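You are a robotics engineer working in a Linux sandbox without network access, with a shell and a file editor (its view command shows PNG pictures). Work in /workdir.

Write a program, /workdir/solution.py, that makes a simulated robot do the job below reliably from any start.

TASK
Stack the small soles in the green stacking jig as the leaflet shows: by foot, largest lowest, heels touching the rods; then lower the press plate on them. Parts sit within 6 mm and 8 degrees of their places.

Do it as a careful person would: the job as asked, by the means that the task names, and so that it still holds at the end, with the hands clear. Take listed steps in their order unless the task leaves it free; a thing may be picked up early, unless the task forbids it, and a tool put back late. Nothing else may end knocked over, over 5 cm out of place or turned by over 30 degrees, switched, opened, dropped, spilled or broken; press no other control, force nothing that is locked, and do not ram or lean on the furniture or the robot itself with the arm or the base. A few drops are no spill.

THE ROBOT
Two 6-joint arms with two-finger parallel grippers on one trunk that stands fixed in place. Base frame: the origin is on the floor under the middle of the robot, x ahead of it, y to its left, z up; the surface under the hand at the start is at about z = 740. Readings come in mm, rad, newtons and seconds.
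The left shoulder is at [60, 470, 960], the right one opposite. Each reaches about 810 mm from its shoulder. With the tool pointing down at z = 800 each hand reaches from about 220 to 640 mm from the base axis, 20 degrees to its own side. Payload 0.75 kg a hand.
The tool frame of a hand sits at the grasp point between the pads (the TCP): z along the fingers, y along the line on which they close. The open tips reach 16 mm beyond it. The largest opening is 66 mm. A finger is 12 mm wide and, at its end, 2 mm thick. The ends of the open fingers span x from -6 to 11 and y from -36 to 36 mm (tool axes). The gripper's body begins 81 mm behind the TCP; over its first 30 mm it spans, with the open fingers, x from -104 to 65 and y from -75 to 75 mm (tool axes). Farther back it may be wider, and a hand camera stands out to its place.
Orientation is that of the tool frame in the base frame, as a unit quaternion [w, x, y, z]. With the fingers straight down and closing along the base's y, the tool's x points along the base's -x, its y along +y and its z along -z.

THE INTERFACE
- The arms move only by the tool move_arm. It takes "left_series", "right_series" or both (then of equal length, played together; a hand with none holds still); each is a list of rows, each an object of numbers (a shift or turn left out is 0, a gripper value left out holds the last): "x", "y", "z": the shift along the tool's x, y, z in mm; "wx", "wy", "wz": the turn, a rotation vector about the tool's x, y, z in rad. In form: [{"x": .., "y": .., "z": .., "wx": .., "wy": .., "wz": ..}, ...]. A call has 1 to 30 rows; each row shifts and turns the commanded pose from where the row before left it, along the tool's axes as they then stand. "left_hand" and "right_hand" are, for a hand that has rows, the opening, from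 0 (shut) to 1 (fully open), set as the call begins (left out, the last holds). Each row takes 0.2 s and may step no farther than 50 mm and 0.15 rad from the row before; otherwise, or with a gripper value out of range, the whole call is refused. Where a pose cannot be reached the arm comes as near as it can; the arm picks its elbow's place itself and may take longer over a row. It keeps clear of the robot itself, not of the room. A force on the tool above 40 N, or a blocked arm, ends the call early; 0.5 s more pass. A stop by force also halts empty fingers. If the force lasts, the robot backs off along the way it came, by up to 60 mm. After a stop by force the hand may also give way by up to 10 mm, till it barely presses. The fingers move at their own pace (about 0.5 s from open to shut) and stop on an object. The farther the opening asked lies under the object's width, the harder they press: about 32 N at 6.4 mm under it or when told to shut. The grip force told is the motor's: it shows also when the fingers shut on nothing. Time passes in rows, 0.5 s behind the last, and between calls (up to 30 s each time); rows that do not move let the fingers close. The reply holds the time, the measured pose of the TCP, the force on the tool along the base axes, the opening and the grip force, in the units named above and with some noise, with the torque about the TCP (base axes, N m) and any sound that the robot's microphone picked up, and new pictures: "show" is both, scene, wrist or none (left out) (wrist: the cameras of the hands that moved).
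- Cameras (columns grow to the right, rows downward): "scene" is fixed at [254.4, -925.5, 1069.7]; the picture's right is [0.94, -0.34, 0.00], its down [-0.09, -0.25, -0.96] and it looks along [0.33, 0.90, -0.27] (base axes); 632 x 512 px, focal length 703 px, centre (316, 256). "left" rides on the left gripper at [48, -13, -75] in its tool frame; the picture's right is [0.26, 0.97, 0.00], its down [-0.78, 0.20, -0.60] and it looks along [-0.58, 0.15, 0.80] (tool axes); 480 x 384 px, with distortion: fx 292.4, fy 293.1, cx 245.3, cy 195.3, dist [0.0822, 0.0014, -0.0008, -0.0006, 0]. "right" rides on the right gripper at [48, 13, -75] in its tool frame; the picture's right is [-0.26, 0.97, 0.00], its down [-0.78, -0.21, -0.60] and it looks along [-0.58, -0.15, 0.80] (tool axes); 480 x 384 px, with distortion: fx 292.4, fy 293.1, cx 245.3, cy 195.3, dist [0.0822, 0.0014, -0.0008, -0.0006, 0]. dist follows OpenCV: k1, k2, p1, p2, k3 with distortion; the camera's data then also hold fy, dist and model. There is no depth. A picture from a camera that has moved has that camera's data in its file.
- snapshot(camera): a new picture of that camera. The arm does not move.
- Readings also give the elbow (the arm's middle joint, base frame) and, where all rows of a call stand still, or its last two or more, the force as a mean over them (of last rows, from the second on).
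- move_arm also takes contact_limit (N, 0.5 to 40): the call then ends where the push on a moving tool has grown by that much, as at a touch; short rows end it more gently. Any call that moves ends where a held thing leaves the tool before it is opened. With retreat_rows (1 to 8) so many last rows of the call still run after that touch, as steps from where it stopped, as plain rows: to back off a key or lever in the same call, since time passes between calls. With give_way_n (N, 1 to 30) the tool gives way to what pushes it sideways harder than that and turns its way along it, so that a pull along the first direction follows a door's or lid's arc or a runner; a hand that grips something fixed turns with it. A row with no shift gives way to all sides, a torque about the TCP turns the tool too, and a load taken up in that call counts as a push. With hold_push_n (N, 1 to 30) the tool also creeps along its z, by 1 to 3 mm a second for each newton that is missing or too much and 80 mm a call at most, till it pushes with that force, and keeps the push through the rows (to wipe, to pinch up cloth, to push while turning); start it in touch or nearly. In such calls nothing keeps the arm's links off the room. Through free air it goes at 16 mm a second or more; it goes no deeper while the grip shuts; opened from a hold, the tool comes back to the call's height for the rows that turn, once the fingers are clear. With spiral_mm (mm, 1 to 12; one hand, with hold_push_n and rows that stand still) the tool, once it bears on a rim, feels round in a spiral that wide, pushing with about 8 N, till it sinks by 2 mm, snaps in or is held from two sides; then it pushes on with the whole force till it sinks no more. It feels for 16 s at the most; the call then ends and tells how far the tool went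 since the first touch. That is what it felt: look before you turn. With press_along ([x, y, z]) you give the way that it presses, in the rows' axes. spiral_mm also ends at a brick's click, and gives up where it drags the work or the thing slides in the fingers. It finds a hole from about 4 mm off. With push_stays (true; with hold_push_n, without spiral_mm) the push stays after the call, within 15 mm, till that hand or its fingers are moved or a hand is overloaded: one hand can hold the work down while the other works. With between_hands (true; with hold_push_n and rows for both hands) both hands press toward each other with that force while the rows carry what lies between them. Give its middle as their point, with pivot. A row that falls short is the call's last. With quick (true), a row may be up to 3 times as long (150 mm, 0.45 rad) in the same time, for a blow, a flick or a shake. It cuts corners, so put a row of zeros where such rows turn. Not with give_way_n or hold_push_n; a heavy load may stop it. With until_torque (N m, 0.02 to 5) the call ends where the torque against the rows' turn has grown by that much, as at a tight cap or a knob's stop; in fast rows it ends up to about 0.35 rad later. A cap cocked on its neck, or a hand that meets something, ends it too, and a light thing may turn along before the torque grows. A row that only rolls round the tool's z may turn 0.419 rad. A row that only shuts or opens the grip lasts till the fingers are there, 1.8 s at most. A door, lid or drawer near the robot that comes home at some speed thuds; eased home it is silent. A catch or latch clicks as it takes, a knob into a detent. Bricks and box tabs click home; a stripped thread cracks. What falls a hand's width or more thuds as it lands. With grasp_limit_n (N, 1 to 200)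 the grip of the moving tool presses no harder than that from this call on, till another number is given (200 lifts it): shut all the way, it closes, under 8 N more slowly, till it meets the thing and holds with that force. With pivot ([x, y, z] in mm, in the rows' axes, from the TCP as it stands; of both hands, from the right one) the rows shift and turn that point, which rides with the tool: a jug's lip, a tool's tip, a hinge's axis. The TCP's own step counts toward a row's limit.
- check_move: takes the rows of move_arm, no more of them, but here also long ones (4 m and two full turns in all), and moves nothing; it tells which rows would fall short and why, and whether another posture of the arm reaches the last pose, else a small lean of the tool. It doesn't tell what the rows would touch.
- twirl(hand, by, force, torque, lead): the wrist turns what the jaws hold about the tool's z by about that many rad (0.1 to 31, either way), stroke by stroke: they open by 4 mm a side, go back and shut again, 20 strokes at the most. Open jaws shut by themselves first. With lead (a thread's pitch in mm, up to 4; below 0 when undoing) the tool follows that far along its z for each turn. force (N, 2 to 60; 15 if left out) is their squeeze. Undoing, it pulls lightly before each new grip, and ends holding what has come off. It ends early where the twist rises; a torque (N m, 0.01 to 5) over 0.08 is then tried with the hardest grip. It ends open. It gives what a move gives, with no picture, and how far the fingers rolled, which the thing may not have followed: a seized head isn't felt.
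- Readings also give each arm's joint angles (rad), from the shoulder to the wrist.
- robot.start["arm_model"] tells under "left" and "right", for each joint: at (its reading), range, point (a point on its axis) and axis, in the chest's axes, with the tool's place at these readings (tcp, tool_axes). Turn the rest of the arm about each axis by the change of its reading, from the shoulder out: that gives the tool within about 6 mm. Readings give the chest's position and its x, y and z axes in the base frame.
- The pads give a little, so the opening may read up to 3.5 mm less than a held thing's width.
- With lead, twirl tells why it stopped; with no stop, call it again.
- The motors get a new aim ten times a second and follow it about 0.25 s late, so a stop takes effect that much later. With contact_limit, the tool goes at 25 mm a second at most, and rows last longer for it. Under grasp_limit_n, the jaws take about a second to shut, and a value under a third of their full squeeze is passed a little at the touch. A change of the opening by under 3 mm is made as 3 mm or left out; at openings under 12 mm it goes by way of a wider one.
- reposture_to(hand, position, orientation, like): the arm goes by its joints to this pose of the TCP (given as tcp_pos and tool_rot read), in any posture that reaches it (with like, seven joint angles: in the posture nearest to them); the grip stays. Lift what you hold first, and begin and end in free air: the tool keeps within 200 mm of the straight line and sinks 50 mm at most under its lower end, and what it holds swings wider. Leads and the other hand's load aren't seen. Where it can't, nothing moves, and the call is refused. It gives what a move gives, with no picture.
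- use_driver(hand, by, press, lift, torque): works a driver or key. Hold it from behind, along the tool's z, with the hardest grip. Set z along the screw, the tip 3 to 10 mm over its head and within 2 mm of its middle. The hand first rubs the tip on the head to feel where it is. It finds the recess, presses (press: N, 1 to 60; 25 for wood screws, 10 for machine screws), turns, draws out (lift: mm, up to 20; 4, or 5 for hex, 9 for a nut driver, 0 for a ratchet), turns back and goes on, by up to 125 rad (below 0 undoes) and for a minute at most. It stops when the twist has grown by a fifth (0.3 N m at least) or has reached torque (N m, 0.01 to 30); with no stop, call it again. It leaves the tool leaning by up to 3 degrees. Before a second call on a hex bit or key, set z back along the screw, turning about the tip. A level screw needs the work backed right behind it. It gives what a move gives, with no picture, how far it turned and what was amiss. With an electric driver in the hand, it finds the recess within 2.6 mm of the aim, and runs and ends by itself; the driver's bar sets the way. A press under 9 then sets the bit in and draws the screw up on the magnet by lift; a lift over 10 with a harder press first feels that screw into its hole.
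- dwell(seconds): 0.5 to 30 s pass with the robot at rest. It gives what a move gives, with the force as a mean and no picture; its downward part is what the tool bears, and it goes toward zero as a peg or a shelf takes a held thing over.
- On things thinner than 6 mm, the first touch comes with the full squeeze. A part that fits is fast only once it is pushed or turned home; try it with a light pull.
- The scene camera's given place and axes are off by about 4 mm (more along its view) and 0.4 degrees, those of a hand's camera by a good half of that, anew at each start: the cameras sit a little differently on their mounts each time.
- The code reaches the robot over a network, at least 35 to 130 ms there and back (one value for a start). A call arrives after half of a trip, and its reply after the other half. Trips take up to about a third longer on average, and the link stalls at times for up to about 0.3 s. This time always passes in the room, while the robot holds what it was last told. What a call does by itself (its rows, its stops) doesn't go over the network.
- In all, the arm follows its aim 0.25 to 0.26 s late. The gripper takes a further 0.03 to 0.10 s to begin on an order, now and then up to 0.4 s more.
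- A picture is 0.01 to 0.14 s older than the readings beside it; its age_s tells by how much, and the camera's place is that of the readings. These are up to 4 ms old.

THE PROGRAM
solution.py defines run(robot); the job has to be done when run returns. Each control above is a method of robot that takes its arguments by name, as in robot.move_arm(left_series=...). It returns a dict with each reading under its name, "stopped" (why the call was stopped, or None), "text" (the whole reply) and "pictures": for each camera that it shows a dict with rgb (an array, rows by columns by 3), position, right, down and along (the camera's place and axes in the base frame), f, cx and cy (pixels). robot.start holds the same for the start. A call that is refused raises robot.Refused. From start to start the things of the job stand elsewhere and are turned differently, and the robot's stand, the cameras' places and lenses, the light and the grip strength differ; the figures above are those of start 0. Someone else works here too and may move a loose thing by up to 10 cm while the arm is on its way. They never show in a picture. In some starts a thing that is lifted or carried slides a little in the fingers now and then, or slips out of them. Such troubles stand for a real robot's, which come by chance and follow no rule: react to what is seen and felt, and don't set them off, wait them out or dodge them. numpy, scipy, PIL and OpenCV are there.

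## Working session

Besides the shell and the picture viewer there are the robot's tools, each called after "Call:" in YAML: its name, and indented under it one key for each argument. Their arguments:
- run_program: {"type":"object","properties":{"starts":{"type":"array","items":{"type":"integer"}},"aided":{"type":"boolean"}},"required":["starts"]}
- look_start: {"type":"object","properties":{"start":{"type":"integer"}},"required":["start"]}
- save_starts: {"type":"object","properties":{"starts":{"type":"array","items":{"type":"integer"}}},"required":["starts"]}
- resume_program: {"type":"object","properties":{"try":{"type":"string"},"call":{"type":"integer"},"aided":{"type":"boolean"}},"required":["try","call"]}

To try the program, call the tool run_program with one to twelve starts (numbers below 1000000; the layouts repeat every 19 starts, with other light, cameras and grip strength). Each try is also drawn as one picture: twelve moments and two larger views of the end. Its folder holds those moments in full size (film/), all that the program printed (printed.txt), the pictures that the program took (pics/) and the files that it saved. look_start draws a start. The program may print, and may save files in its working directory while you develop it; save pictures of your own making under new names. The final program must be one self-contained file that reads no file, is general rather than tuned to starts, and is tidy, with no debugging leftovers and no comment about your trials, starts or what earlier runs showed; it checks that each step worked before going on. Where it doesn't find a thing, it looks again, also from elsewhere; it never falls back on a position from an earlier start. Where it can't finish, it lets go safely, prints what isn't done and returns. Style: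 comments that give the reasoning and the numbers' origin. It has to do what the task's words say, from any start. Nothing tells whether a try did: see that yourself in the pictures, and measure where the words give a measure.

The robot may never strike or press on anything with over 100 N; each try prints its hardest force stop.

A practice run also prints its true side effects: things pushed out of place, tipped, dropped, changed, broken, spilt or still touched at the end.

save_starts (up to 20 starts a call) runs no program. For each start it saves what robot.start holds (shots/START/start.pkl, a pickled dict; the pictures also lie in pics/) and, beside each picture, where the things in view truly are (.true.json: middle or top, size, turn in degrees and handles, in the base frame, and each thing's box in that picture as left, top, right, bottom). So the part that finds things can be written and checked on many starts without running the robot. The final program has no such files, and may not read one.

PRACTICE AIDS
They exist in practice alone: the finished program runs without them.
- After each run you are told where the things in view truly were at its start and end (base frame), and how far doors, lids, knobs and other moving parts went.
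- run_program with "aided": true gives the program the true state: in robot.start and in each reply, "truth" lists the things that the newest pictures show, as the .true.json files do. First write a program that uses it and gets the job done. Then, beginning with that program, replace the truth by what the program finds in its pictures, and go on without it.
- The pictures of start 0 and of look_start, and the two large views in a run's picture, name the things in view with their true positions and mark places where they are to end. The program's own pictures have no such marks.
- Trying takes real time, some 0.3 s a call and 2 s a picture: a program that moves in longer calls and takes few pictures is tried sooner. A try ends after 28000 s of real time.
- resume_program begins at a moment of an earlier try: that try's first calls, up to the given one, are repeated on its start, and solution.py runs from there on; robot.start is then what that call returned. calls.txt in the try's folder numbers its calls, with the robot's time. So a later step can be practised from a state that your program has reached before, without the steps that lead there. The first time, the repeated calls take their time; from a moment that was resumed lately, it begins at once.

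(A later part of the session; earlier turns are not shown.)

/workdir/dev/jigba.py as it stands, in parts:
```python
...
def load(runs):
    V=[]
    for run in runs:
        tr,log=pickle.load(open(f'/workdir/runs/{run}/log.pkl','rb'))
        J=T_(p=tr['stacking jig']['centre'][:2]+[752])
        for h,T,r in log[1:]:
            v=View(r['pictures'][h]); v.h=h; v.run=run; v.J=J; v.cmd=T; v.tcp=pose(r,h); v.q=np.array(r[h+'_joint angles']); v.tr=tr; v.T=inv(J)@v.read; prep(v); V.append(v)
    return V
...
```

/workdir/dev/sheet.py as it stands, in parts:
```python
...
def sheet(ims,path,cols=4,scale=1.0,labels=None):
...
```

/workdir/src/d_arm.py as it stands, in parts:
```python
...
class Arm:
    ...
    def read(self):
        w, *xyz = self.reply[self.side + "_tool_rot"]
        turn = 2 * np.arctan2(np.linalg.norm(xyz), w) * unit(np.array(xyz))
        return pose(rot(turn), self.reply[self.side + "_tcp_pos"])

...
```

```bash
cd /workdir && cat src/b_jig.py src/c_things.py
```

```text
# ---------------------------------------------------------------- the jig

# The jig's frame: origin in the middle of its top face, x from heels to toes, y to the left.
# Sizes of the jig, the soles and the plate were measured from hand-camera pictures.
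JIG_HEIGHT = 754.0            # of the top face above the floor: the 740 mm table and a 14 mm base
TABLE = -14.0
JIG_HALF = np.array([105.0, 115.0])
STACK_Y = 53.8
ROD_RADIUS, ROD_TOP = 4.0, 98.0
RODS = np.array([[-81.9, y, 0] for y in (72.7, 34.8, -34.8, -72.7)])
# The white line printed round the left stack's place, from the heel on.
PRINTED = Loop([(-87.7, -1.0), (-81.5, -16.6), (-70.8, -24.0), (-58.0, -27.1), (-32.9, -28.3), (-15.4, -28.9),
                (6.9, -32.2), (34.8, -35.2), (59.4, -32.8), (76.8, -26.0), (85.7, -14.9), (87.1, -1.7),
                (83.0, 10.0), (72.9, 22.2), (56.9, 30.8), (33.0, 35.1), (5.5, 33.2), (-12.6, 30.9),
                (-43.4, 28.6), (-60.7, 27.4), (-72.9, 23.6), (-83.1, 15.0)], 120)
MIRROR = np.array([1.0, -1, 1])
LINE_POINTS = np.r_[PRINTED.points + STACK_Y * Y, (PRINTED.points + STACK_Y * Y) * MIRROR]
LINE_OUTWARD = np.r_[PRINTED.outward, PRINTED.outward * MIRROR]


def whiteness(view):
    """Green has little red and blue, so the lesser of the two shows the white print best."""
    return np.minimum(view.image[..., 0], view.image[..., 2])


def match_lines(view, jig, width):
    def ridge(values):
        return gaussian_filter1d(values, 1.8, axis=1) - gaussian_filter1d(values, 6, axis=1)

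    *found, height = view.trace(jig, LINE_POINTS, LINE_OUTWARD, whiteness(view), ridge, width)
    return *found, 4.0 * (height > 3)


def spot_jig(view, level, middle, span, yaws):
    """Rough pose of the jig: where the printed lines best cover thin white lines on green."""
    step = 2.0
    white, image = whiteness(view), cv2.blur(view.image, (9, 9))
    green = image[..., 1] > 1.2 * np.maximum(image[..., 0], image[..., 2])
    ridge = cv2.GaussianBlur(white, (0, 0), 0.8) - cv2.GaussianBlur(white, (0, 0), 2.5)
    lines = ((ridge > 0.05 * image[..., 1]) & green & view.usable).astype(np.float32)
    corner = np.r_[np.subtract(middle, span) - 130, level]
    plan = view.from_above(cv2.dilate(lines, np.ones((2, 2))), corner, np.multiply(span, 2) + 260, step)
    plan = cv2.GaussianBlur(plan, (0, 0), 1.5) - cv2.GaussianBlur(plan, (0, 0), 6)
    best = (-np.inf, None)
    for yaw in yaws:
        template = np.zeros((130, 130), np.float32)
        cells = np.round(LINE_POINTS @ rot(yaw * Z).T / step + 65).astype(int)
        template[cells[:, 1], cells[:, 0]] = 1
        _, score, _, cell = cv2.minMaxLoc(cv2.matchTemplate(plan, template, cv2.TM_CCORR))
        if score > best[0]:
            best = (score, flat_pose(*(corner[:2] + step * (np.array(cell) + 65)), level, yaw))
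    return best[1]


# ---------------------------------------------------------------- soles and plate

SOLE_HEIGHT = 19.0
RIM = 17.3                    # height at which the rounded rim shows its outer edge
# In the leaflet's order: length, and the dot's log(R/G) and log(B/G) less those of the rubber.
SIZES = {"green": (168.6, (-0.69, -0.25)), "red": (155.4, (0.62, 0.13)),
         "blue": (142.2, (-0.61, 0.50)), "yellow": (129.0, (-0.06, -0.65))}
RUBBER = np.array([0.14, -0.28])
DOT_RADIUS = 12.0
DOWN = np.diag([-1.0, 1, -1])  # fingers down, camera on the -x side, looking toward +x
TIP = 16.0                    # the finger tips' distance beyond the TCP
WIDEST = 66.0


def circle(count):
    angles = 2 * np.pi * np.arange(count) / count
    return np.c_[np.cos(angles), np.sin(angles), np.zeros(count)]


def chroma(image):
    image = image + 4          # keeps the ratios of dark pixels tame
    return np.log(image[..., ::2] / image[..., 1:2])


class Grasp:
    """`tool` is the tool's pose in the thing's frame; `cost` ranks a thing's grasps."""

    def __init__(self, tool, width, cost):
        self.tool, self.width, self.cost = tool, width, cost
        self.opening = min(width + 16, WIDEST)


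class Sole:
    """A sole's frame: origin under its middle, x toward the toe. `foot` is 1 for left, -1 for right."""

    def __init__(self, colour, foot):
        self.name = f"{colour}-dot {'left' if foot > 0 else 'right'} sole"
        self.colour, self.foot, self.level = colour, foot, list(SIZES).index(colour)
        self.length = SIZES[colour][0]
        # All sizes share one shape; the jig's print is that of a 169 mm sole with 3 mm to spare.
        left = (PRINTED.points - 3 * PRINTED.outward + 0.15 * X) * self.length / 169
        mirror = np.array([1, foot, 1])
        self.outline, self.outward = left * mirror, PRINTED.outward * mirror
        self.half = np.r_[np.abs(left[:, :2]).max(0), SOLE_HEIGHT / 2]
        self.edge, self.mark = self.outline + RIM * Z, np.array([0.155 * self.length, 0, 15])
        self.body = np.r_[self.outline[::2] + SOLE_HEIGHT * Z, self.outline[::2] + 9 * Z,
                          0.55 * self.outline[::4] + SOLE_HEIGHT * Z]
        heel = CubicSpline(np.arange(41), np.roll(left, 20, 0)[:41])(np.linspace(0, 40, 400))
        touch = least_squares(lambda xy: [np.linalg.norm(heel[:, :2] + xy - rod[:2], axis=1).min() - ROD_RADIUS
                                          for rod in RODS[:2]], [self.length / 2 - 84, STACK_Y]).x
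        self.goal = flat_pose(touch[0], foot * touch[1], self.level * SOLE_HEIGHT, 0)
        self.pose, self.stacked = None, False
        self.grasps, self.rolls = list(self.waist_grasps()), (0, 3, -3, 6, -6, 9, -9)

    def waist_grasps(self):
        """Across the waist, where the walls are nearly parallel, with the tips 5 mm above the underside."""
        side = self.outline[self.outline[:, 1] > 0]
        side = side[np.argsort(side[:, 0])]
        other = self.outline[self.outline[:, 1] < 0]
        other = other[np.argsort(other[:, 0])]
        for share in (-0.13, -0.085, -0.04, -0.2, -0.27):
            x = share * self.length
            upper, lower = (np.interp(x, wall[:, 0], wall[:, 1]) for wall in (side, other))
            for lean in range(-25, 41, 5):
                for turn in (0, np.pi):
                    rotation = rot(-lean * DEG * Y) @ rot(turn * Z) @ DOWN
                    tips = np.array([x, (upper + lower) / 2, 5 + 6 * abs(np.sin(lean * DEG))])
                    # Looking toward the heel shows the part that has to meet the rods.
                    cost = 25 * abs(share + 0.13) + (lean / 14) ** 2 + (0 if turn else 3)
                    yield Grasp(pose(rotation, tips - TIP * rotation[:, 2]), upper - lower, cost)

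    @staticmethod
    def contrast(inner, outer):
        return np.clip((inner - outer) @ [1, -0.75, 0], -5, 25)

    def match(self, view, placed, width):
        """The rim is redder and brighter than its own wall and than all that can lie behind it."""
        *found, fall = view.trace(placed, self.edge, self.outward, view.image[..., 0] - 0.5 * view.image[..., 1],
                                  lambda values: -gaussian_filter1d(values, 1.5, axis=1, order=1), width)
        return *found, 2.0 * (fall > 0.8)


class Plate:
    """The plate's frame: origin under its middle, the holes toward -x as in the jig."""

    THICK, KNOB_RADIUS, KNOB_TOP, KNOB_BOTTOM = 6.0, 15.5, 33.5, 19.5
    KNOB = np.array([4.0, 0, 0])
    HOLES = np.array([[-27.1, y, 0] for y in (73.1, 35, -35, -73.1)])

    def __init__(self):
        self.name = "press plate"
        self.half = np.array([40, 88, self.THICK / 2])
        self.goal = flat_pose(RODS[0, 0] - self.HOLES[0, 0], 0, len(SIZES) * SOLE_HEIGHT, 0)
        self.pose, self.stacked = None, False
        long, short = np.linspace(-80, 80, 27)[:, None], np.linspace(-32, 32, 11)[:, None]
        sides = [(sign * 40.3 * X + long * Y, sign * X + 0 * long) for sign in (1, -1)]
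        sides += [(sign * 88.4 * Y + short * X, sign * Y + 0 * short) for sign in (1, -1)]
        self.outline, self.outward = (np.concatenate(part) for part in zip(*sides))
        self.edge, self.mark = self.outline + self.THICK * Z, self.KNOB + (self.KNOB_TOP - 3) * Z
        face = np.array([[x, y, self.THICK] for x in range(-30, 31, 12) for y in range(-78, 79, 12)])
        self.body = np.r_[self.edge, face,
                          self.KNOB + self.KNOB_RADIUS * circle(12) + self.KNOB_TOP * Z]
        self.grasps, self.rolls = list(self.knob_grasps()), (0,)

    def knob_grasps(self):
        """The knob is round, so the fingers may close on it from any side."""
        middle = self.KNOB + (self.KNOB_TOP + self.KNOB_BOTTOM) / 2 * Z
        for turn in range(0, 360, 15):
            for lean in range(-10, 41, 5):
                rotation = rot(turn * DEG * Z) @ rot(lean * DEG * Y) @ DOWN
                # Leaning away from the camera's side makes it look straight down on the plate.
                yield Grasp(pose(rotation, middle), 2 * self.KNOB_RADIUS, ((lean - 15) / 10) ** 2)

    @staticmethod
    def contrast(inner, outer):
        return np.minimum(np.linalg.norm(inner - outer, axis=-1), 50)

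    def match(self, view, placed, width):
        """Sides, holes and knob. The metal is brighter or darker than its surroundings as it mirrors."""
        ring, rim = circle(12), circle(24)
        toward = apply(inv(placed), view.pose[:3, 3]) - self.KNOB
        knob = self.KNOB + self.KNOB_RADIUS * rim
        knob[:, 2] = np.where(rim @ toward > self.KNOB_RADIUS, self.KNOB_BOTTOM + 1, self.KNOB_TOP - 1)
        points = np.concatenate([self.outline] + [hole + 4.7 * ring for hole in self.HOLES]) + self.THICK * Z
        outward = np.concatenate([self.outward] + [ring] * len(self.HOLES))
        *found, step = view.trace(
            placed, np.r_[points, knob], np.r_[outward, rim], view.image,
            lambda values: np.linalg.norm(gaussian_filter1d(values, 1.5, axis=1, order=1), axis=2), width)
        return *found, 2.0 * (step > 2)


def spot_dots(view):
    """Colour and pixel of each blob that has a dot's colour and size and lies on rubber."""
    image = cv2.GaussianBlur(view.image, (0, 0), 1)
    ratios, lit = chroma(image), view.usable & (image.max(2) > 35)
    for colour, (_, tint) in SIZES.items():
        mask = (lit & (np.linalg.norm(ratios - RUBBER - tint, axis=2) < 0.3)).astype(np.uint8)
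        _, labels, stats, pixels = cv2.connectedComponentsWithStats(cv2.morphologyEx(mask, cv2.MORPH_CLOSE, np.ones((3, 3))))
        for label in np.flatnonzero(stats[1:, cv2.CC_STAT_AREA] > 40) + 1:
            middle = view.on_plane(pixels[label], 5)[0]
            area = cv2.contourArea(view.project(middle + DOT_RADIUS * circle(16)).astype(np.float32))
            scale = np.sqrt(stats[label, cv2.CC_STAT_AREA] / max(area, 1))
            if not 0.65 < scale < 2.2:
                continue
            ring = view.project(middle + 1.45 * DOT_RADIUS * max(scale, 1) * circle(24))
            around = np.median(view.sample(ratios, ring[None])[0], axis=0)
            step = np.median(ratios[labels == label], axis=0) - around
            if np.linalg.norm(around - RUBBER) < 0.3 and np.linalg.norm(step - tint) < 0.3:
                yield colour, pixels[label]


def spot_knobs(view):
    """Pixels of the darkest knob-sized discs that lie on something colourless."""
    step, corner = 3.0, np.r_[view.pose[:2, 3] - 450, 28]
    plan = view.from_above(view.image, corner, (900, 900), step)
    radius = step * np.hypot(*np.mgrid[-11:12, -11:12])

    def mean(image, inner, outer):
        kernel = ((radius >= inner) & (radius <= outer)).astype(np.float32)
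        return cv2.filter2D(image, -1, kernel / kernel.sum())

    light = np.log(plan.max(2) + 10)
    disc, ring = mean(light, 0, 11), mean(light, 22, 32)
    uneven = np.sqrt(np.maximum(mean(light ** 2, 22, 32) - ring ** 2, 0))
    score = ring - disc - uneven - 2 * mean(np.linalg.norm(chroma(plan), axis=2), 22, 32)
    score[mean(view.from_above(view.usable.astype(np.float32), corner, (900, 900), step), 0, 20) < 0.9] = -9
    for _ in range(2):
        _, best, _, cell = cv2.minMaxLoc(score)
        if best > -0.3:
            yield view.project(corner + step * np.array([*cell, 0]))
        cv2.circle(score, cell, 12, -9, -1)


# Every heading, level or tilted as when one end or side rests on a board's edge or on another part.
TURNS = np.array([rot(yaw * DEG * Z) @ rot(np.array([roll, pitch, 0]) * DEG) for yaw in range(0, 360, 4)
                  for roll, pitch in ((0, 0), (0, 7), (0, -7), (0, 15), (0, -15), (6, 0), (-6, 0), (14, 0), (-14, 0))])
LYING = (0.15, 0.15, 0.2, 15, 15, 12)


def lies_plausibly(thing, placed):
    return tilt_of(placed) < 35 * DEG and apply(placed, thing.outline)[:, 2].min() > TABLE - 7


def search(thing, view, pixel):
    """The best fit of a thing whose mark (dot or knob) shows at that pixel."""
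    image = cv2.GaussianBlur(view.image, (0, 0), 1.2)
    sides = [(thing.edge - thing.mark + out * thing.outward)[::3] @ TURNS.transpose(0, 2, 1) for out in (-4, 4)]
    # It lies on the table or a board or, over the jig, on up to four soles.
    marks = [view.on_plane(pixel, height + thing.mark[2])[0] for height in (-10, 0, 19, 38, 57, 76, 98)]
    marks = marks[:3] + [mark for mark in marks[3:] if np.all(np.abs(mark[:2]) < JIG_HALF + 40)]
    scores = []
    for mark in marks:
        inner, outer = (view.project(side + mark) for side in sides)
        contrast = thing.contrast(view.sample(image, inner), view.sample(image, outer))
        scores.append((contrast * view.sees(inner) * view.sees(outer)).sum(1) * (0.9 + 0.1 * (TURNS[:, 2, 2] == 1)))
    scores, fits = np.array(scores), []
    for _ in range(2):
        level, turn = np.unravel_index(scores.argmax(), scores.shape)
        start = pose(TURNS[turn], marks[level] - TURNS[turn] @ thing.mark)
        fits.append(Fit(thing.match, [view], start, LYING, (7, 5, 3, 2, 2)))
        scores[:, TURNS[:, :, 0] @ TURNS[turn, :, 0] > 0.9] = -np.inf
    return max(fits, key=lambda fit: fit.score * lies_plausibly(thing, fit.pose))
```

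```bash
cd /workdir && cat src/d_arm.py
```

```text
# ---------------------------------------------------------------- arms

# Link lengths, shoulder places and joint ranges (less a margin) from robot.start["arm_model"].
UPPER_ARM, FOREARM, HAND = 305.9, 300.0, 199.7
ELBOW_OFFSET = 0.196          # the elbow's reading when the arm is straight
JOINT_LOW = np.array([-2.9, -1.6, 0, -2.9, 0.3, -2.97])
JOINT_HIGH = np.array([2.9, 1.19, 2.8, 2.9, 2.13, 2.97])
REACH = 593.0                 # shoulder to wrist; a straight arm (606) cannot be steered
WRIST_TO_TOOL = np.array([[0.0, 0, 1], [0, 1, 0], [-1, 0, 0]])
ROW_KEYS = ("x", "y", "z", "wx", "wy", "wz")
# Three quarters of the angle by which friction holds each joint back, so as never to overshoot.
FRICTION = np.array([1.5, 8, 3, 1.5, 1, 1.5]) * 1e-3
# Sigmas of what the calibration finds: the base's turn and shift, the offsets of joints 2 to 6,
# and the camera's tilt and shift on its mount (the task gives 2 to 6 degrees and about 2 mm).
ERROR_SPREAD = np.array([0.6 * DEG, 0.6 * DEG, 6 * DEG, 30, 30, 5] + [0.7 * DEG] * 2 + [3 * DEG] * 3
                        + [0.25 * DEG] * 2 + [2.0] * 3)
AROUND_TCP = np.array([[40.0, 0, 10], [-40, 0, 10]])


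class Trouble(Exception):
    """A step went wrong; the robot looks again and goes on from what it finds."""


class Arm:
    """One arm. Poses are true ones in the jig's frame unless they are called read or command."""

    def __init__(self, robot, side):
        self.robot, self.side = robot, side
        self.sign = 1 if side == "left" else -1
        self.shoulder = np.array([60.0, 470 * self.sign, 960])
        self.reply = robot.start
        self.restart()
        model = robot.start["arm_model"][side]
        at_start = pose(nearest_rotation(np.transpose(model["tool_axes"])), self.command[:3, 3])
        self.lens = View(robot.start["pictures"][side])
        self.mount = inv(at_start) @ self.lens.read
        self.lens.pose = np.eye(4)
        self.lens.hide_fingers(inv(self.mount), WIDEST)
        self.base = np.eye(4)
        self.errors = np.zeros(len(ERROR_SPREAD))
        self.sightings = []

    # -- kinematics, in the base frame and with the right arm's signs for both

    def forward(self, q):
        turret = rot(q[0] * Z)
        forearm = turret @ rot((q[1] + q[2] - np.pi / 2) * Y)
        hand = forearm @ rot(q[3] * X) @ rot(q[4] * Y) @ rot(q[5] * X)
        upper = turret @ rot((q[1] + ELBOW_OFFSET) * Y)
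        return pose(hand @ WRIST_TO_TOOL,
                    self.shoulder + UPPER_ARM * upper[:, 2] + FOREARM * forearm[:, 0] + HAND * hand[:, 0])

    def inverse(self, tools):
        """Joint angles (elbow up) for one pose or many; out of reach, the elbow is straight."""
        wrist = tools[..., :3, 3] - HAND * tools[..., :3, 2] - self.shoulder
        stretch = np.linalg.norm(wrist, axis=-1)
        bend = np.arccos(np.clip((stretch ** 2 - UPPER_ARM ** 2 - FOREARM ** 2) / (2 * UPPER_ARM * FOREARM), -1, 1))
        lift = np.arcsin(wrist[..., 2] / stretch) + np.arctan2(FOREARM * np.sin(bend), UPPER_ARM + FOREARM * np.cos(bend))
        heading, dip = np.arctan2(wrist[..., 1], wrist[..., 0]), bend - lift
        along = np.stack([np.cos(heading) * np.cos(dip), np.sin(heading) * np.cos(dip), -np.sin(dip)], -1)
        aside = np.stack([-np.sin(heading), np.cos(heading), 0 * dip], -1)
        m = np.stack([along, aside, np.cross(along, aside)], -2) @ tools[..., :3, :3] @ WRIST_TO_TOOL.T
        return np.stack([heading, np.pi / 2 - lift - ELBOW_OFFSET, bend + ELBOW_OFFSET,
                         np.arctan2(m[..., 1, 0], -m[..., 2, 0]), np.arccos(np.clip(m[..., 0, 0], -1, 1)),
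                         np.arctan2(m[..., 0, 1], m[..., 0, 2])], -1)

    # -- calibration

    def base_pose(self, errors):
        about = pose(position=self.shoulder)
        return self.base @ about @ twist(errors[:6]) @ inv(about)

    def true_pose(self, q, errors):
        return self.base_pose(errors) @ self.forward(q + np.r_[0, errors[6:11]])

    def camera_mount(self, errors):
        return twist(np.r_[errors[11:13], 0, errors[13:]]) @ self.mount

    def calibrate(self, view, camera, information):
        """Adds one measured camera pose and refits the arm's errors to all of them."""
        # The model itself is good to about 0.3 mm and 0.05 degrees; no view may count for more.
        floor = np.diag([0.05 * DEG] * 3 + [0.3] * 3) ** 2
        covariance = np.linalg.inv(information + np.diag([1.0] * 3 + [1e-6] * 3)) + floor
        self.sightings.append((view.joints, inv(camera), np.linalg.cholesky(np.linalg.inv(covariance)).T))

        def misses(scaled):
            errors = scaled * ERROR_SPREAD
            mount = self.camera_mount(errors)
            return np.concatenate([scaled] + [weight @ untwist(seen @ self.true_pose(q, errors) @ mount)
                                              for q, seen, weight in self.sightings])

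        best = least_squares(misses, self.errors / ERROR_SPREAD, loss="soft_l1", f_scale=2, max_nfev=8)
        self.errors = best.x * ERROR_SPREAD
        self.place(view)

    # -- reach

    def joints_for(self, tools):
        """The readings at which the tool truly is at these poses."""
        return self.inverse(inv(self.base_pose(self.errors)) @ tools) - np.r_[0, self.errors[6:11]]

    def to_shoulder(self, tools):
        return apply(self.base_pose(self.errors), self.shoulder) - tools[..., :3, 3] + HAND * tools[..., :3, 2]

    def stretch(self, tools):
        """The wrist's distance from the shoulder: the true one or the read one, whichever is more."""
        bend = np.maximum(self.joints_for(tools)[..., 2] - ELBOW_OFFSET, 0)
        return np.maximum(np.linalg.norm(self.to_shoulder(tools), axis=-1),
                          np.sqrt(UPPER_ARM ** 2 + FOREARM ** 2 + 2 * UPPER_ARM * FOREARM * np.cos(bend)))

    def reaches(self, tools, slack=0):
        q, give = self.joints_for(tools), 0.005 * slack
        return (self.stretch(tools) <= REACH + slack) & np.all((q > JOINT_LOW - give) & (q < JOINT_HIGH + give), -1)

    def leaned(self, tool):
        """The pose, leant about its TCP toward the shoulder as far as it takes to reach it."""
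        for _ in range(40):
            if self.stretch(tool) <= REACH + 3:
                break
            axis = unit(np.cross(self.to_shoulder(tool), tool[:3, 2]))
            tool = pose(rot(0.7 * DEG * axis) @ tool[:3, :3], tool[:3, 3])
        return tool

    # -- readings

    def read(self):
        w, *xyz = self.reply[self.side + "_tool_rot"]
        turn = 2 * np.arctan2(np.linalg.norm(xyz), w) * unit(np.array(xyz))
        return pose(rot(turn), self.reply[self.side + "_tcp_pos"])

    def tool(self):
        return self.true_pose(self.inverse(self.read()), self.errors)

    def opening(self):
        return self.reply[self.side + "_opening"]

    def place(self, view):
        view.tool = self.true_pose(view.joints, self.errors)
        view.pose = view.tool @ self.camera_mount(self.errors)

    def view_of(self, picture):
        view = View(picture)
        view.joints = self.inverse(view.read @ inv(self.mount))
        self.place(view)
        view.hide_fingers(view.tool, self.opening())
        return view

    def look(self):
        return self.view_of(self.robot.snapshot(camera=self.side)["pictures"][self.side])

    # -- motion

    def restart(self):
        """Rows are relative, and where the robot's own aim lies after a stop is not told.

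        So the command is counted from the reading, and `trim` learns the difference again.
        """
        self.command, self.trim, self.heading = self.read(), np.eye(4), np.zeros(6)

    def steps(self, start, end, pace):
        """Poses from start to end. The wrist, whose reach is a ball, keeps to a straight line
        over the table and the TCP's height changes evenly; the joints choose the way round."""
        qa, qb = self.joints_for(start), self.joints_for(end)
        wrists = [p[:3, 3] - HAND * p[:3, 2] for p in (start, end)]
        turn = max(abs(qb[5] - qb[0] - qa[5] + qa[0]), np.linalg.norm(rotvec(inv(start) @ end)))
        count = int(max(np.linalg.norm(end[:3, 3] - start[:3, 3]), 280 * turn) / pace) + 1
        poses = []
        for t in np.arange(1, count) / count:
            rotation = self.true_pose(qa + t * (qb - qa), self.errors)[:3, :3]
            position = (1 - t) * wrists[0] + t * wrists[1] + HAND * rotation[:, 2]
            position[2] = (1 - t) * start[2, 3] + t * end[2, 3]
            poses.append(self.leaned(pose(rotation, position)))
        return poses + [end]

    def play(self, commands, **options):
        """Plays commanded poses, each in one row if a row may be that long."""
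        poses = [self.command]
        for command in commands:
            start, row = poses[-1], untwist(inv(poses[-1]) @ command)
            count = int(max(np.linalg.norm(row[:3]) / 0.148, np.linalg.norm(row[3:]) / 49)) + 1
            poses += [start @ twist(row * k / count) for k in range(1, count)] + [command]
        for first in range(0, len(poses) - 1, 30):
            part = poses[first:first + 31]
            rows = [dict(zip(ROW_KEYS, map(float, np.roll(untwist(inv(a) @ b), 3)))) for a, b in zip(part, part[1:])]
            self.reply = self.robot.move_arm(**{self.side + "_series": rows}, **options)
            self.command = part[-1]
            if self.reply["stopped"]:
                self.restart()
                raise Trouble(f"the {self.side} arm stopped: {self.reply['stopped']}")

    def move(self, *targets, pace=30, touching=False):
        """Moves through the targets, leading each joint by its friction.

        In free air, what is still missing at the end goes into the trim for the moves that follow.
        """
        at, joints, commands = self.tool(), self.inverse(self.read()), []
        for target in targets:
            for at in self.steps(at, target, pace):
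                q = self.joints_for(at)
                turning = np.abs(q - joints) > 0.0015
                self.heading = np.where(turning, np.sign(q - joints), self.heading)
                joints = np.where(turning, q, joints)
                commands.append(self.trim @ self.forward(q + FRICTION * self.heading))
        self.play(commands + commands[-1:])
        miss = untwist(inv(self.read()) @ self.forward(q))
        if np.linalg.norm(miss[3:]) > 25:
            self.restart()
            raise Trouble(f"the {self.side} arm did not get where it was sent")
        if not touching:
            self.trim = self.trim @ self.read() @ twist(0.8 * miss) @ inv(self.read())

    def miss(self, target, points=AROUND_TCP):
        """How far those points of the hand are from where the target has them; height counts half."""
        return np.linalg.norm((apply(self.tool(), points) - apply(target, points)) * [1, 1, 0.5], axis=1).max()

    def settle(self, target, tolerance, points=AROUND_TCP, tries=5):
        for _ in range(tries):
            if self.miss(target, points) <= tolerance:
                return
            self.move(target, pace=15)

    def grip(self, opening):
        # Four rows and the half second after them cover the fingers' delay and their travel.
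        self.play([self.command] * 4, **{self.side + "_hand": float(opening / WIDEST)})
```

```bash
cd /workdir && cat src/e_plan.py && cat dev/common.py dev/sheet.py dev/plantest.py
```

```text
# ---------------------------------------------------------------- planning

# What stands fast: the rods' skins, the jig's upper edge and, 30 mm behind the jig, the leaflet,
# which leans back by half its height.
FIXTURES = np.concatenate(
    [rod + ROD_RADIUS * circle(6) + z * Z for rod in RODS for z in np.linspace(2, ROD_TOP, 13)]
    + [[[x, y, 0] for x in np.linspace(-1, 1, 15) * JIG_HALF[0] for y in (-JIG_HALF[1], JIG_HALF[1])],
       [[x, y, 0] for x in (-JIG_HALF[0], JIG_HALF[0]) for y in np.linspace(-1, 1, 15) * JIG_HALF[1]],
       [[135 + up / 2, y, TABLE + up] for up in range(10, 271, 20) for y in range(-260, 261, 20)]])
FLOOR = 2.0                   # nothing that is not modelled (boards, the plate's block) is higher
# Where a part is put down to change hands or grip: on the table between the jig and the robot.
SHELF = np.array([[-232.0, -140], [-116, 140]])
RELAYS = [flat_pose(x, y, TABLE, yaw * DEG) for x in (-192, -174, -156) for y in range(-75, 76, 15)
          for yaw in range(0, 360, 15)]


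def box_distance(*beyond):
    """Distance to a box from how far a point lies beyond each pair of its faces; below 0 inside."""
    beyond = np.stack(beyond)
    return np.linalg.norm(np.maximum(beyond, 0), axis=0) + np.minimum(beyond.max(0), 0)


def in_frames(frames, points):
    return (points - frames[..., None, :3, 3]) @ frames[..., :3, :3]


def hand_clearance(arm, tools, opening, obstacles):
    """The least distance from the hand to the obstacle points, for each pose. The hand's shape
    is the task's figures, refined from pictures that one hand took of the other."""
    tcps = np.reshape(tools, (-1, 4, 4))[:, :3, 3]
    near = np.all((obstacles > tcps.min(0) - (200, 200, 50)) & (obstacles < tcps.max(0) + 200), axis=1)
    x, y, z = np.moveaxis(in_frames(tools, np.r_[obstacles[near], [1e4 * Z]]).astype(np.float32), -1, 0)
    flare, wide = np.clip((TIP - z) / 61, 0, 1), np.abs(y)
    half = 1 + 11 * flare
    fingers = box_distance(np.abs(x) - 6 - 20 * flare, np.abs(wide - np.reshape(opening, (-1, 1)) / 2 - half) - half,
                           np.abs(z + 30) - 46)
    rails = box_distance(np.abs(x + 1.5) - 23.5, wide - 76, np.abs(z + 90) - 15)
    body = box_distance(np.abs(x + 15) - 55, wide - 45, np.abs(z + 180) - 72)
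    camera = box_distance(np.abs(x - 44) - 22, np.abs(y + 13 * arm.sign) - 14, np.abs(z + 90) - 22)
    # The housing opposite the camera is tilted by 25 degrees.
    across, out = 0.906 * (x + 82.5) - 0.423 * (z + 104.6), 0.423 * (x + 82.5) + 0.906 * (z + 104.6)
    housing = box_distance(np.abs(across) - 23, wide - 24, np.abs(out + 20) - 22)
    return np.minimum.reduce([fingers, rails, body, camera, housing]).min(-1)


def load_clearance(thing, poses, obstacles):
    local = np.abs(in_frames(poses, obstacles) - thing.half * Z) - thing.half
    lowest = (poses[:, None, 2, :3] * thing.outline).sum(-1).min(1) + poses[:, 2, 3]
    return np.minimum(box_distance(*np.moveaxis(local, -1, 0)).min(-1), lowest - FLOOR)


def route(arm, start, goal, obstacles, load=None, held=None):
    """Waypoints from start to goal: up, across and down, as low as there is room.

    A load that slips then has little way to fall. `held` is the load's pose in the tool's frame.
    """
    travel = goal[:3, 3] - start[:3, 3]
    aside = unit(np.cross(Z, travel))
    low = max(start[2, 3], goal[2, 3], 40)
    options = [(rise, swerve) for rise in (0, 15, 35, 60, 90, 130, 170) for swerve in (0, 70, -70, 140, -140, 200, -200)]
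    best = (-np.inf, None)
    for rise, swerve in sorted(options, key=lambda option: 4 * option[0] + abs(option[1]) * (1 if load else 9)):
        stops = [arm.leaned(shifted(end, (low + rise - end[2, 3]) * Z)) for end in (start, goal)]
        if swerve:
            between = arm.steps(*stops, 20)
            stops.insert(1, arm.leaned(shifted(between[(len(between) - 1) // 2], swerve * aside)))
        tools = np.array(stops[:1] + [tool for a, b in zip(stops, stops[1:]) for tool in arm.steps(a, b, 15)])
        if not arm.reaches(tools, slack=5).all():
            continue
        room = hand_clearance(arm, tools, arm.opening(), obstacles).min()
        if load:
            room = min(room, load_clearance(load, tools @ held, obstacles).min())
        # A long move is followed within some 8 mm, and the arm hangs 11 mm lower on its way up.
        if room >= 14:
            return stops + [goal]
        best = max(best, (room, stops + [goal]), key=lambda found: found[0])
    if best[0] < 5:
        raise Trouble(f"the {arm.side} arm has no free way")
    return best[1]


def viewpoint(arm, points, distance, obstacles, avoid=()):
    """The tool pose that shows these points best; it differs from those at the joint angles in `avoid`."""
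    middle, mount = points.mean(0), arm.camera_mount(arm.errors)
    axis = unit(np.cross(Z, apply(arm.base, arm.shoulder) - middle))
    tools = []
    for lean in (0, 12, 24, 36):
        for yaw in range(0, 360, 20):
            rotation = rot(lean * DEG * axis) @ rot(yaw * DEG * Z) @ DOWN
            # The free part of the picture: ahead of the fingers and between them.
            for ahead in (0.18, 0.35, 0.6):
                ray = rotation @ unit(np.array([-ahead, -mount[1, 3] / distance, 1]))
                tools.append(pose(rotation, middle - distance * ray - rotation @ mount[:3, 3]))
    tools = np.array(tools)
    tools = tools[arm.reaches(tools) & (tools[:, 2, 3] > 50)]
    if len(tools):
        tools = tools[hand_clearance(arm, tools, WIDEST, obstacles) > 25]
    if not len(tools):
        raise Trouble(f"the {arm.side} arm finds no place to look from")
    cameras, joints = tools @ mount, arm.joints_for(tools)
    seen = arm.lens.sees(arm.lens.project(in_frames(cameras, points))).mean(1)
    slant = np.arccos(unit(cameras[:, :3, 3] - middle)[:, 2]) / DEG
    cost = -100 * seen + (slant / 9) ** 2 + 4 * np.abs(joints - arm.joints_for(arm.tool())).max(1)
    for earlier in avoid:
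        cost += 40 * np.exp(-np.sum(((joints - earlier) / (0.3, 0.3, 0.6, 0.3, 0.3, 1)) ** 2, axis=1))
    return tools[cost.argmin()]


def rolled(thing, spot, roll):
    """The thing at that spot, rolled about its length so that it stands on one edge."""
    middle = pose(position=thing.half * Z)
    return shifted(spot, 0.85 * thing.half[1] * abs(np.sin(roll)) * Z) @ middle @ pose(rot(roll * X)) @ inv(middle)


def rate(arm, thing, grasps, spot, obstacles=None, taking=False):
    """For each grasp, the cost of having the thing at that spot, and the roll that this takes.

    A sole can only be leant freely about the line on which the fingers close. Where that does not
    bring it within reach, the hand also rolls a little, and the sole drops flat as it is let go.
    """
    in_hand = np.array([grasp.tool for grasp in grasps])
    costs, rolls, tools = np.full(len(grasps), np.inf), np.zeros(len(grasps)), spot @ in_hand
    for roll in thing.rolls:
        trial = rolled(thing, spot, roll * DEG) @ in_hand
        cost = (roll / (1.5 if taking else 3)) ** 2 + np.maximum((arm.stretch(trial) - 575) / 10, 0) ** 2
        better = arm.reaches(trial) & (cost < costs)
        costs[better], rolls[better], tools[better] = cost[better], roll * DEG, trial[better]
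    live = np.flatnonzero(np.isfinite(costs))
    if obstacles is not None and len(live):
        beside = obstacles[apply(inv(spot), obstacles)[:, 2] > 4]
        openings = np.array([grasps[k].opening for k in live])
        room = np.min([hand_clearance(arm, pose(position=shift) @ tools[live], openings, beside)
                       for shift in ((-2, 0, -2), (3, 0, 15), (8, 0, 35), (8, 0, 60))], axis=0)
        costs[live] += np.where(room > 0.5, np.maximum(9 - room, 0) ** 2 / 3, np.inf)
    return costs, rolls


def free_relays(thing, obstacles):
    for spot in RELAYS:
        outline = apply(spot, thing.outline)[:, :2]
        if np.all((outline >= SHELF[0]) & (outline <= SHELF[1])):
            room = box_distance(*(np.abs(apply(inv(spot), obstacles)) - thing.half).T[:2]).min()
            if room > 8:
                yield spot, max(25 - room, 0) / 4 + max(np.abs(outline[:, 1]).max() - 110, 0) / 6


def plan(thing, arms, obstacles, aside=False):
    """The next carry for a thing: arm, grasp, roll at the pick, and where to put it.

    Straight to its place if one grasp serves for both ends; else to the table, turned so that the
    better arm can take it on from there. With `aside` it is only cleared out of the way.
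    """
    own = np.array([grasp.cost for grasp in thing.grasps])
    picks = {arm: rate(arm, thing, thing.grasps, thing.pose, obstacles, taking=True) for arm in arms}
    first = {arm: own + picks[arm][0] for arm in arms}
    last = {arm: own + rate(arm, thing, thing.grasps, thing.goal, obstacles)[0] for arm in arms}

    def cheapest(costs):
        arm = min(arms, key=lambda arm: costs[arm].min())
        return costs[arm].min(), arm, costs[arm].argmin()

    def by_way_of(spot, near):
        there = {arm: rate(arm, thing, thing.grasps, spot, near)[0] for arm in arms}
        cost, arm, index = cheapest({arm: first[arm] + there[arm] for arm in arms})
        onward = cheapest({arm: last[arm] + there[arm] for arm in arms})[0]
        return cost + (0 if aside else min(onward, 200)), arm, index

    best = (*cheapest({arm: first[arm] + last[arm] - own for arm in arms}), thing.goal)
    if aside or best[0] > 15:
        # Reach alone is quick to judge; only the most promising spots are checked for room.
        spots = sorted(free_relays(thing, obstacles), key=lambda found: by_way_of(found[0], None)[0] + found[1])
        options = [] if aside else [best]
        for spot, crowding in spots[:8]:
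            cost, arm, index = by_way_of(spot, obstacles)
            options.append((cost + crowding + 12, arm, index, spot))
        best = min(options, key=lambda option: option[0], default=(np.inf,) * 4)
    cost, arm, index, spot = best
    if not np.isfinite(cost):
        raise Trouble(f"no grasp serves for the {thing.name}")
    return arm, thing.grasps[index], picks[arm][1][index], spot
import sys,pickle; sys.path.insert(0,'/workdir/dev')
from sheet import *
import glob
for f in sorted(glob.glob('/workdir/src/[a-y]_*.py')): exec(compile(open(f).read(),f,'exec'))
np.set_printoptions(precision=2,suppress=True,linewidth=170)
def mkview(d):
    P=d['pose']; v=View(dict(rgb=d['rgb'],f=d['focal'][0],fy=d['focal'][1],cx=d['centre'][0],cy=d['centre'][1],dist=d['dist'],right=P[:3,0],down=P[:3,1],along=P[:3,2],position=P[:3,3]))
    v.d=d; v.side=d.get('side'); v.opening=d.get('opening'); v.mount=d.get('mount'); return v
def darkmask(v):
    dark=(cv2.GaussianBlur(v.rgb.max(2),(0,0),1)<0.3*np.percentile(v.rgb.max(2),80)).astype(np.uint8)
    dark=cv2.morphologyEx(dark,cv2.MORPH_OPEN,np.ones((9,9),np.uint8))
    v.usable&=cv2.dilate(dark,np.ones((9,9),np.uint8))==0
def draw(v,sets,scale=2,crop=None):
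    im=cv2.resize(v.rgb,None,fx=scale,fy=scale,interpolation=cv2.INTER_CUBIC)
    for uv,col in sets:
        for p in uv:
            if abs(p).max()<5000: cv2.circle(im,tuple(np.round(((p+.5)*scale-.5)*8).astype(int).tolist()),8,col,-1,cv2.LINE_AA,3)
    return im
def fingermask(v,side=None,opening=None,mount=None):
    tool=v.pose@inv(v.mount); m=np.zeros(v.usable.shape,np.uint8); o=v.opening/2
    for s in(1,-1):
        P=np.array([[x*w,s*(o+y*t),z] for z,w,t in((16,6,2),(-45,26,24)) for x in(1,-1) for y in(0,1)])
        P=np.concatenate([P[:4]+(P[4:]-P[:4])*t for t in np.linspace(0,1,6)])
        cv2.fillConvexPoly(m,cv2.convexHull(np.clip(v.project(apply(tool,P)),-3000,3000).astype(np.int32)),1)
    v.usable&=cv2.dilate(m,np.ones((15,15),np.uint8))==0
import numpy as np, cv2
def sheet(ims,path,cols=4,scale=1.0,labels=None):
    ims=[cv2.resize(i,None,fx=scale,fy=scale,interpolation=cv2.INTER_AREA if scale<1 else cv2.INTER_CUBIC) if scale!=1 else i.copy() for i in ims]
    h=max(i.shape[0] for i in ims); w=max(i.shape[1] for i in ims)
    rows=(len(ims)+cols-1)//cols
    W=np.zeros((rows*h,cols*w,3),np.uint8)
    for k,i in enumerate(ims):
        if i.ndim==2: i=np.dstack([i]*3)
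        i=np.ascontiguousarray(i)
        cv2.putText(i,str(labels[k] if labels else k),(4,16),0,.5,(255,255,0),1)
        W[k//cols*h:k//cols*h+i.shape[0],k%cols*w:k%cols*w+i.shape[1]]=i
    cv2.imwrite(path,W[...,::-1])
def plot(series,xl,yl,size=(260,220),grid=(5,5),line=False):
    im=np.full((size[1],size[0],3),30,np.uint8); f=lambda x,y:(int((x-xl[0])/(xl[1]-xl[0])*size[0]),int((yl[1]-y)/(yl[1]-yl[0])*size[1]))
    for x in np.arange(np.ceil(xl[0]/grid[0])*grid[0],xl[1],grid[0]): cv2.line(im,f(x,yl[0]),f(x,yl[1]),(60,60,60) if x else (140,140,140))
    for y in np.arange(np.ceil(yl[0]/grid[1])*grid[1],yl[1],grid[1]): cv2.line(im,f(xl[0],y),f(xl[1],y),(60,60,60) if y else (140,140,140))
    for (xs,ys),c in zip(series,[(255,80,80),(80,255,80),(100,150,255),(255,255,80),(255,80,255),(80,255,255)]*5):
        P=[f(x,y) for x,y in zip(xs,ys)]
        for p in P: cv2.circle(im,p,2,c,-1)
        if line: cv2.polylines(im,[np.array(P,np.int32)],False,c)
    cv2.rectangle(im,(0,0),(size[0]-1,size[1]-1),(255,255,255)); return im
exec(open('/workdir/dev/common.py').read())
import json,time
class R: pass
def layout(n):
    T={}
    for f in sorted(glob.glob(f'/workdir/shots/{n}/pics/*.true.json')):
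        for t in json.load(open(f))['things']: T[t['name']]=t
    r=R(); r.start=pickle.load(open(f'/workdir/shots/{n}/start.pkl','rb'))
    j=np.array(T['stacking jig']['centre'][:2]+[754.]); arms=[Arm(r,s) for s in('left','right')]
    for a in arms: a.base=pose(position=-j)
    things=[Sole(c,f) for c in SIZES for f in(1,-1)]+[Plate()]
    for t in things:
        c=np.array(T[t.name]['centre'])-j; t.pose=flat_pose(c[0],c[1],c[2]-(17 if t is things[-1] else 9.5),(T[t.name]['yaw']+90)*DEG)
    return j,arms,things
def desc(t,g):
    z=g.tool[:3,2]; tip=g.tool[:3,3]+16*z
    if isinstance(t,Plate): return 'az%d l%d'%(np.arctan2(g.tool[1,0],g.tool[0,0])/DEG,np.arccos(-z[2])/DEG+.5)
    return '%s x%d l%d'%('F' if g.tool[0,0]>0 else 'U',tip[0],round(np.arctan2(z[0],-z[2])/DEG))
if __name__=='__main__':
  for n in map(int,sys.argv[1:]):
    j,arms,things=layout(n); t0=time.time(); out=[]
    for t in things:
        obs=np.concatenate([FIXTURES]+[apply(o.pose,o.body) for o in things if o is not t]); s=(t.name[0]+t.name.split()[1][0].upper())+':'
        for leg in range(4):
            try: arm,g,roll,spot=plan(t,arms,obs)
            except Trouble as e: s+=' FAIL'; t.pose=t.goal; break
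            c,r=rate(arm,t,[g],spot,obs); c0,_=rate(arm,t,[g],t.pose,obs,True)
            s+=' %s[%s%s%s c%d,%d]'%(arm.side[0],desc(t,g),' pr%d'%round(roll/DEG) if roll else '',' r%d'%round(r[0]/DEG) if r[0] else '',c0[0],c[0]); t.pose=spot
            if spot is t.goal: break
            s+='(%d,%d,%d)'%(*spot[:2,3],yaw_of(spot)/DEG)
        out.append(s)
    print(n,j[:2],'%.0fs'%(time.time()-t0)); print('  '+' | '.join(out))
```

```bash
cd /workdir && ls; ls dev v | head -120; cat dev/exp_close.py | head -80; ls runs runs/005_start7 | head -60; cat build.sh
```

```text
dev
old
pics
runs
shots
solution.py
src
start0
v
dev:
armdata.pkl
armerr.py
armfit.py
armfit2.py
base.py
cam.py
collect1.py
common.py
exp_close.py
exp_close_run.py
exp_fric.py
exp_leaf.py
exp_short.py
jig0.pkl
jig1.pkl
jig2.pkl
jig3.pkl
jigba.py
jigba2.py
jigba3.py
plantest.py
sheet.py
solefit.py

v:
a.png
b.png
leaf.png
scenes0.png
scenes12.png
scenes18.png
scenes6.png
wr.png

import pickle
def tl(p,yaw=0,pitch=0,roll=0): return pose(rot(yaw*DEG*Z)@DOWN@rot(pitch*DEG*Y)@rot(roll*DEG*X),p)
def darkmask(v):
    dark=(cv2.GaussianBlur(v.rgb.max(2),(0,0),1)<0.42*np.percentile(v.rgb.max(2),80)).astype(np.uint8)
    dark=cv2.morphologyEx(dark,cv2.MORPH_OPEN,np.ones((9,9),np.uint8))
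    v.usable&=cv2.dilate(dark,np.ones((9,9),np.uint8))==0
def aim(a,target,dist,yaw,lean,az):
    R=rot(lean*DEG*np.array([np.sin(az),-np.cos(az),0]))@tl([0,0,0],yaw)[:3,:3]
    M=a.camera_mount(); ray=R@M[:3,:3]@unit(np.array([0,-.3,1]))
    return pose(R,target-dist*ray-R@M[:3,3])
def safe(a,T,zmin):
    q,d=a.joints_for(T)
    pts=apply(T,np.array([[x,y,zz] for x in(-104,65) for y in(-75,75) for zz in(-81,-150)]+[[0,0,16]]))
    near=(abs(pts[:,1])<300)
    return d<592 and abs(q[5])<2.9 and .3<q[4]<2.1 and not np.any(near&(pts[:,0]>120+(pts[:,2]+14)*.5)) and pts[:,2].min()>zmin and d>260
def hop(a,T):
    cur=a.tool()
    if abs(a.joints_for(T)[0][5]-a.joints_for(cur)[0][5])>1.0:
        mid=[-150,(cur[1,3]+T[1,3])/2+60*a.sign,220]
        r=a.go(pose(cur[:3,:3],mid),pose(T[:3,:3],mid),T)
    else: r=a.go(T)
    if r: print('STOP',r)
    a.play([a.command]*2)
def calib(a,rng,n=6):
    k=0
    while k<n:
        T=aim(a,np.r_[rng.uniform(-20,20,2),0],rng.uniform(260,340),rng.uniform(-50,50)+180*(k>=n//2),rng.uniform(0,35),-a.sign*.8+rng.uniform(-1,1))
        if not safe(a,T,130): continue
        hop(a,T); v=a.look(); darkmask(v); k+=1
        J=spot_jig(v,0,(0,0),(50,50),np.arange(-8,9,2)*DEG)
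        f=Fit(match_lines,[v],J,[.1]*3+[20]*3,(10,8,6,4,3,2,2),pivot=v.pose)
        cam=inv(f.pose)@v.pose; e=untwist(inv(v.pose)@cam)
        print(a.side,f.count,round(f.share,2),np.round(e[:3]/DEG,2),np.round(e[3:],1))
        if f.share>.6: a.calibrate(v,cam,f.information)
def setup(robot):
    tr={t['name']:t for t in robot.start['truth']}
    j=np.array(tr['stacking jig']['centre'][:2]+[754.])
    A={h:Arm(robot,h) for h in ('left','right')}
    rng=np.random.default_rng(2)
    for a in A.values():
        a.base=pose(position=-j); a.park=tl(np.array([280,420*a.sign,1020])-j); a.go(a.park)
    for a in A.values():
        calib(a,rng); hop(a,a.park)
    return tr,j,A,rng
def keep(v): return dict(rgb=v.rgb,focal=v.focal,centre=v.centre,dist=v.dist,pose=v.pose,side=v.arm.side,opening=v.opening,mount=v.arm.camera_mount())
runs:
002_start8
003_start0
004_start12
004_start7
005_start7
006_start0
006_start7
007_start0
007_start7
008_start0
009_start0
009_start26
010_start14
011_start0

runs/005_start7:
calls.txt
film
film.png
log.pkl
pics
printed.txt
solution.pycat: build.sh: No such file or directory
```

View /workdir/start0/pics/000_scene.png

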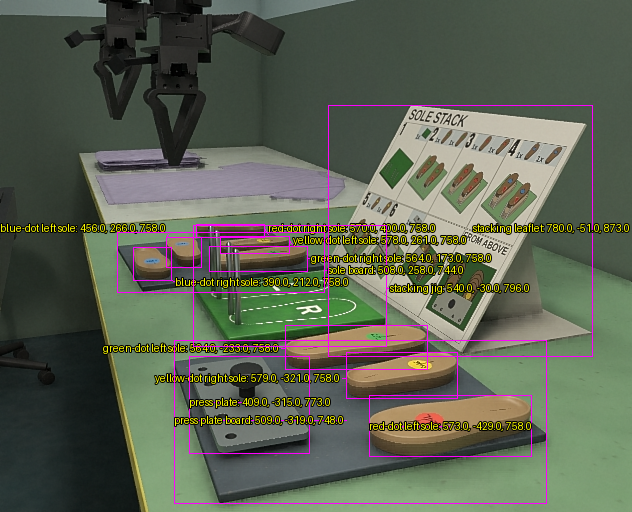

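```bash
cd /workdir && cat > /tmp/a.py <<'EOF'
exec(open('/workdir/dev/common.py').read())
ims=[]
for n in (0,4,8,11):
    s=pickle.load(open(f'shots/{n}/start.pkl','rb'))
    for c in ('scene','left','right'):
        im=np.asarray(s['pictures'][c]['rgb']); ims.append(cv2.resize(im,(480,384)))
sheet(ims,'v/a.png',cols=3)
print(s.keys())
EOF
python3 /tmp/a.py; cat runs/005_start7/calls.txt | head -8; cat shots/11/pics/000_scene.true.json | head -60
```

```text
dict_keys(['stopped', 'text', 'time_s', 'left_tcp_pos', 'left_tool_rot', 'left_force', 'left_ft_torque', 'left_opening', 'left_grip_force', 'left_joint angles', 'left_elbow', 'right_tcp_pos', 'right_tool_rot', 'right_force', 'right_ft_torque', 'right_opening', 'right_grip_force', 'right_joint angles', 'right_elbow', 'chest position', 'chest axes', 'pictures', 'arm_model'])
1 2.8 s move_arm
2 5.0 s move_arm
3 8.4 s move_arm
4 9.3 s move_arm
5 9.4 s snapshot
6 12.2 s move_arm
7 13.2 s move_arm
8 13.2 s snapshot
{"time_s": 0.0, "things": [{"name": "red-dot right sole", "centre": [482.0, 448.0, 758.0], "size": [59.0, 155.0, 19.0], "yaw": 2.0, "tilt": 6, "foot_top_z": [740.0, 776.0], "box": [173, 348, 234, 416]}, {"name": "yellow-dot left sole", "centre": [530.0, 310.0, 758.0], "size": [49.0, 129.0, 19.0], "yaw": -91.0, "tilt": 0, "foot_top_z": [749.0, 768.0], "box": [183, 326, 254, 352]}, {"name": "green-dot right sole", "centre": [516.0, 222.0, 758.0], "size": [64.0, 169.0, 19.0], "yaw": -89.0, "tilt": 0, "foot_top_z": [749.0, 768.0], "box": [201, 308, 292, 335]}, {"name": "blue-dot left sole", "centre": [408.0, 315.0, 758.0], "size": [54.0, 142.0, 19.0], "yaw": -1.0, "tilt": 0, "foot_top_z": [749.0, 768.0], "box": [257, 328, 309, 373]}, {"name": "green-dot left sole", "centre": [509.0, -186.0, 758.0], "size": [64.0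, 169.0, 19.0], "yaw": -92.0, "tilt": 0, "foot_top_z": [749.0, 768.0], "box": [288, 248, 357, 267]}, {"name": "yellow-dot right sole", "centre": [520.0, -275.0, 758.0], "size": [49.0, 129.0, 19.0], "yaw": -89.0, "tilt": 0, "foot_top_z": [749.0, 768.0], "box": [302, 239, 355, 253]}, {"name": "red-dot left sole", "centre": [504.0, -389.0, 758.0], "size": [59.0, 155.0, 19.0], "yaw": -62.0, "tilt": 0, "foot_top_z": [749.0, 768.0], "box": [317, 229, 377, 242]}, {"name": "blue-dot right sole", "centre": [342.0, 262.0, 758.0], "size": [54.0, 142.0, 19.0], "yaw": -178.0, "tilt": 0, "foot_top_z": [749.0, 768.0], "box": [313, 321, 355, 365]}, {"name": "press plate", "centre": [316.0, -109.0, 765.0], "size": [176.0, 80.0, 34.0], "yaw": -98.0, "tilt": 5, "foot_top_z": [740.0, 790.0], "box": [365, 261, 428, 299]}, {"name": "press plate board", "centre": [450.0, -270.0, 748.0], "size": [270.0, 300.0, 16.0], "yaw": -94.0, "tilt": 0, "foot_top_z": [740.0, 756.0], "box": [275, 236, 431, 278]}, {"name": "stacking jig", "centre": [490.0, 20.0, 796.0], "size": [230.0, 210.0, 112.0], "yaw": -90.0, "tilt": 0, "foot_top_z": [740.0, 852.0], "box": [228, 236, 363, 320]}, {"name": "sole board", "centre": [460.0, 307.0, 744.0], "size": [270.0, 300.0, 9.0], "yaw": -87.0, "tilt": 0, "foot_top_z": [740.0, 749.0], "box": [134, 318, 364, 404]}]}
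```

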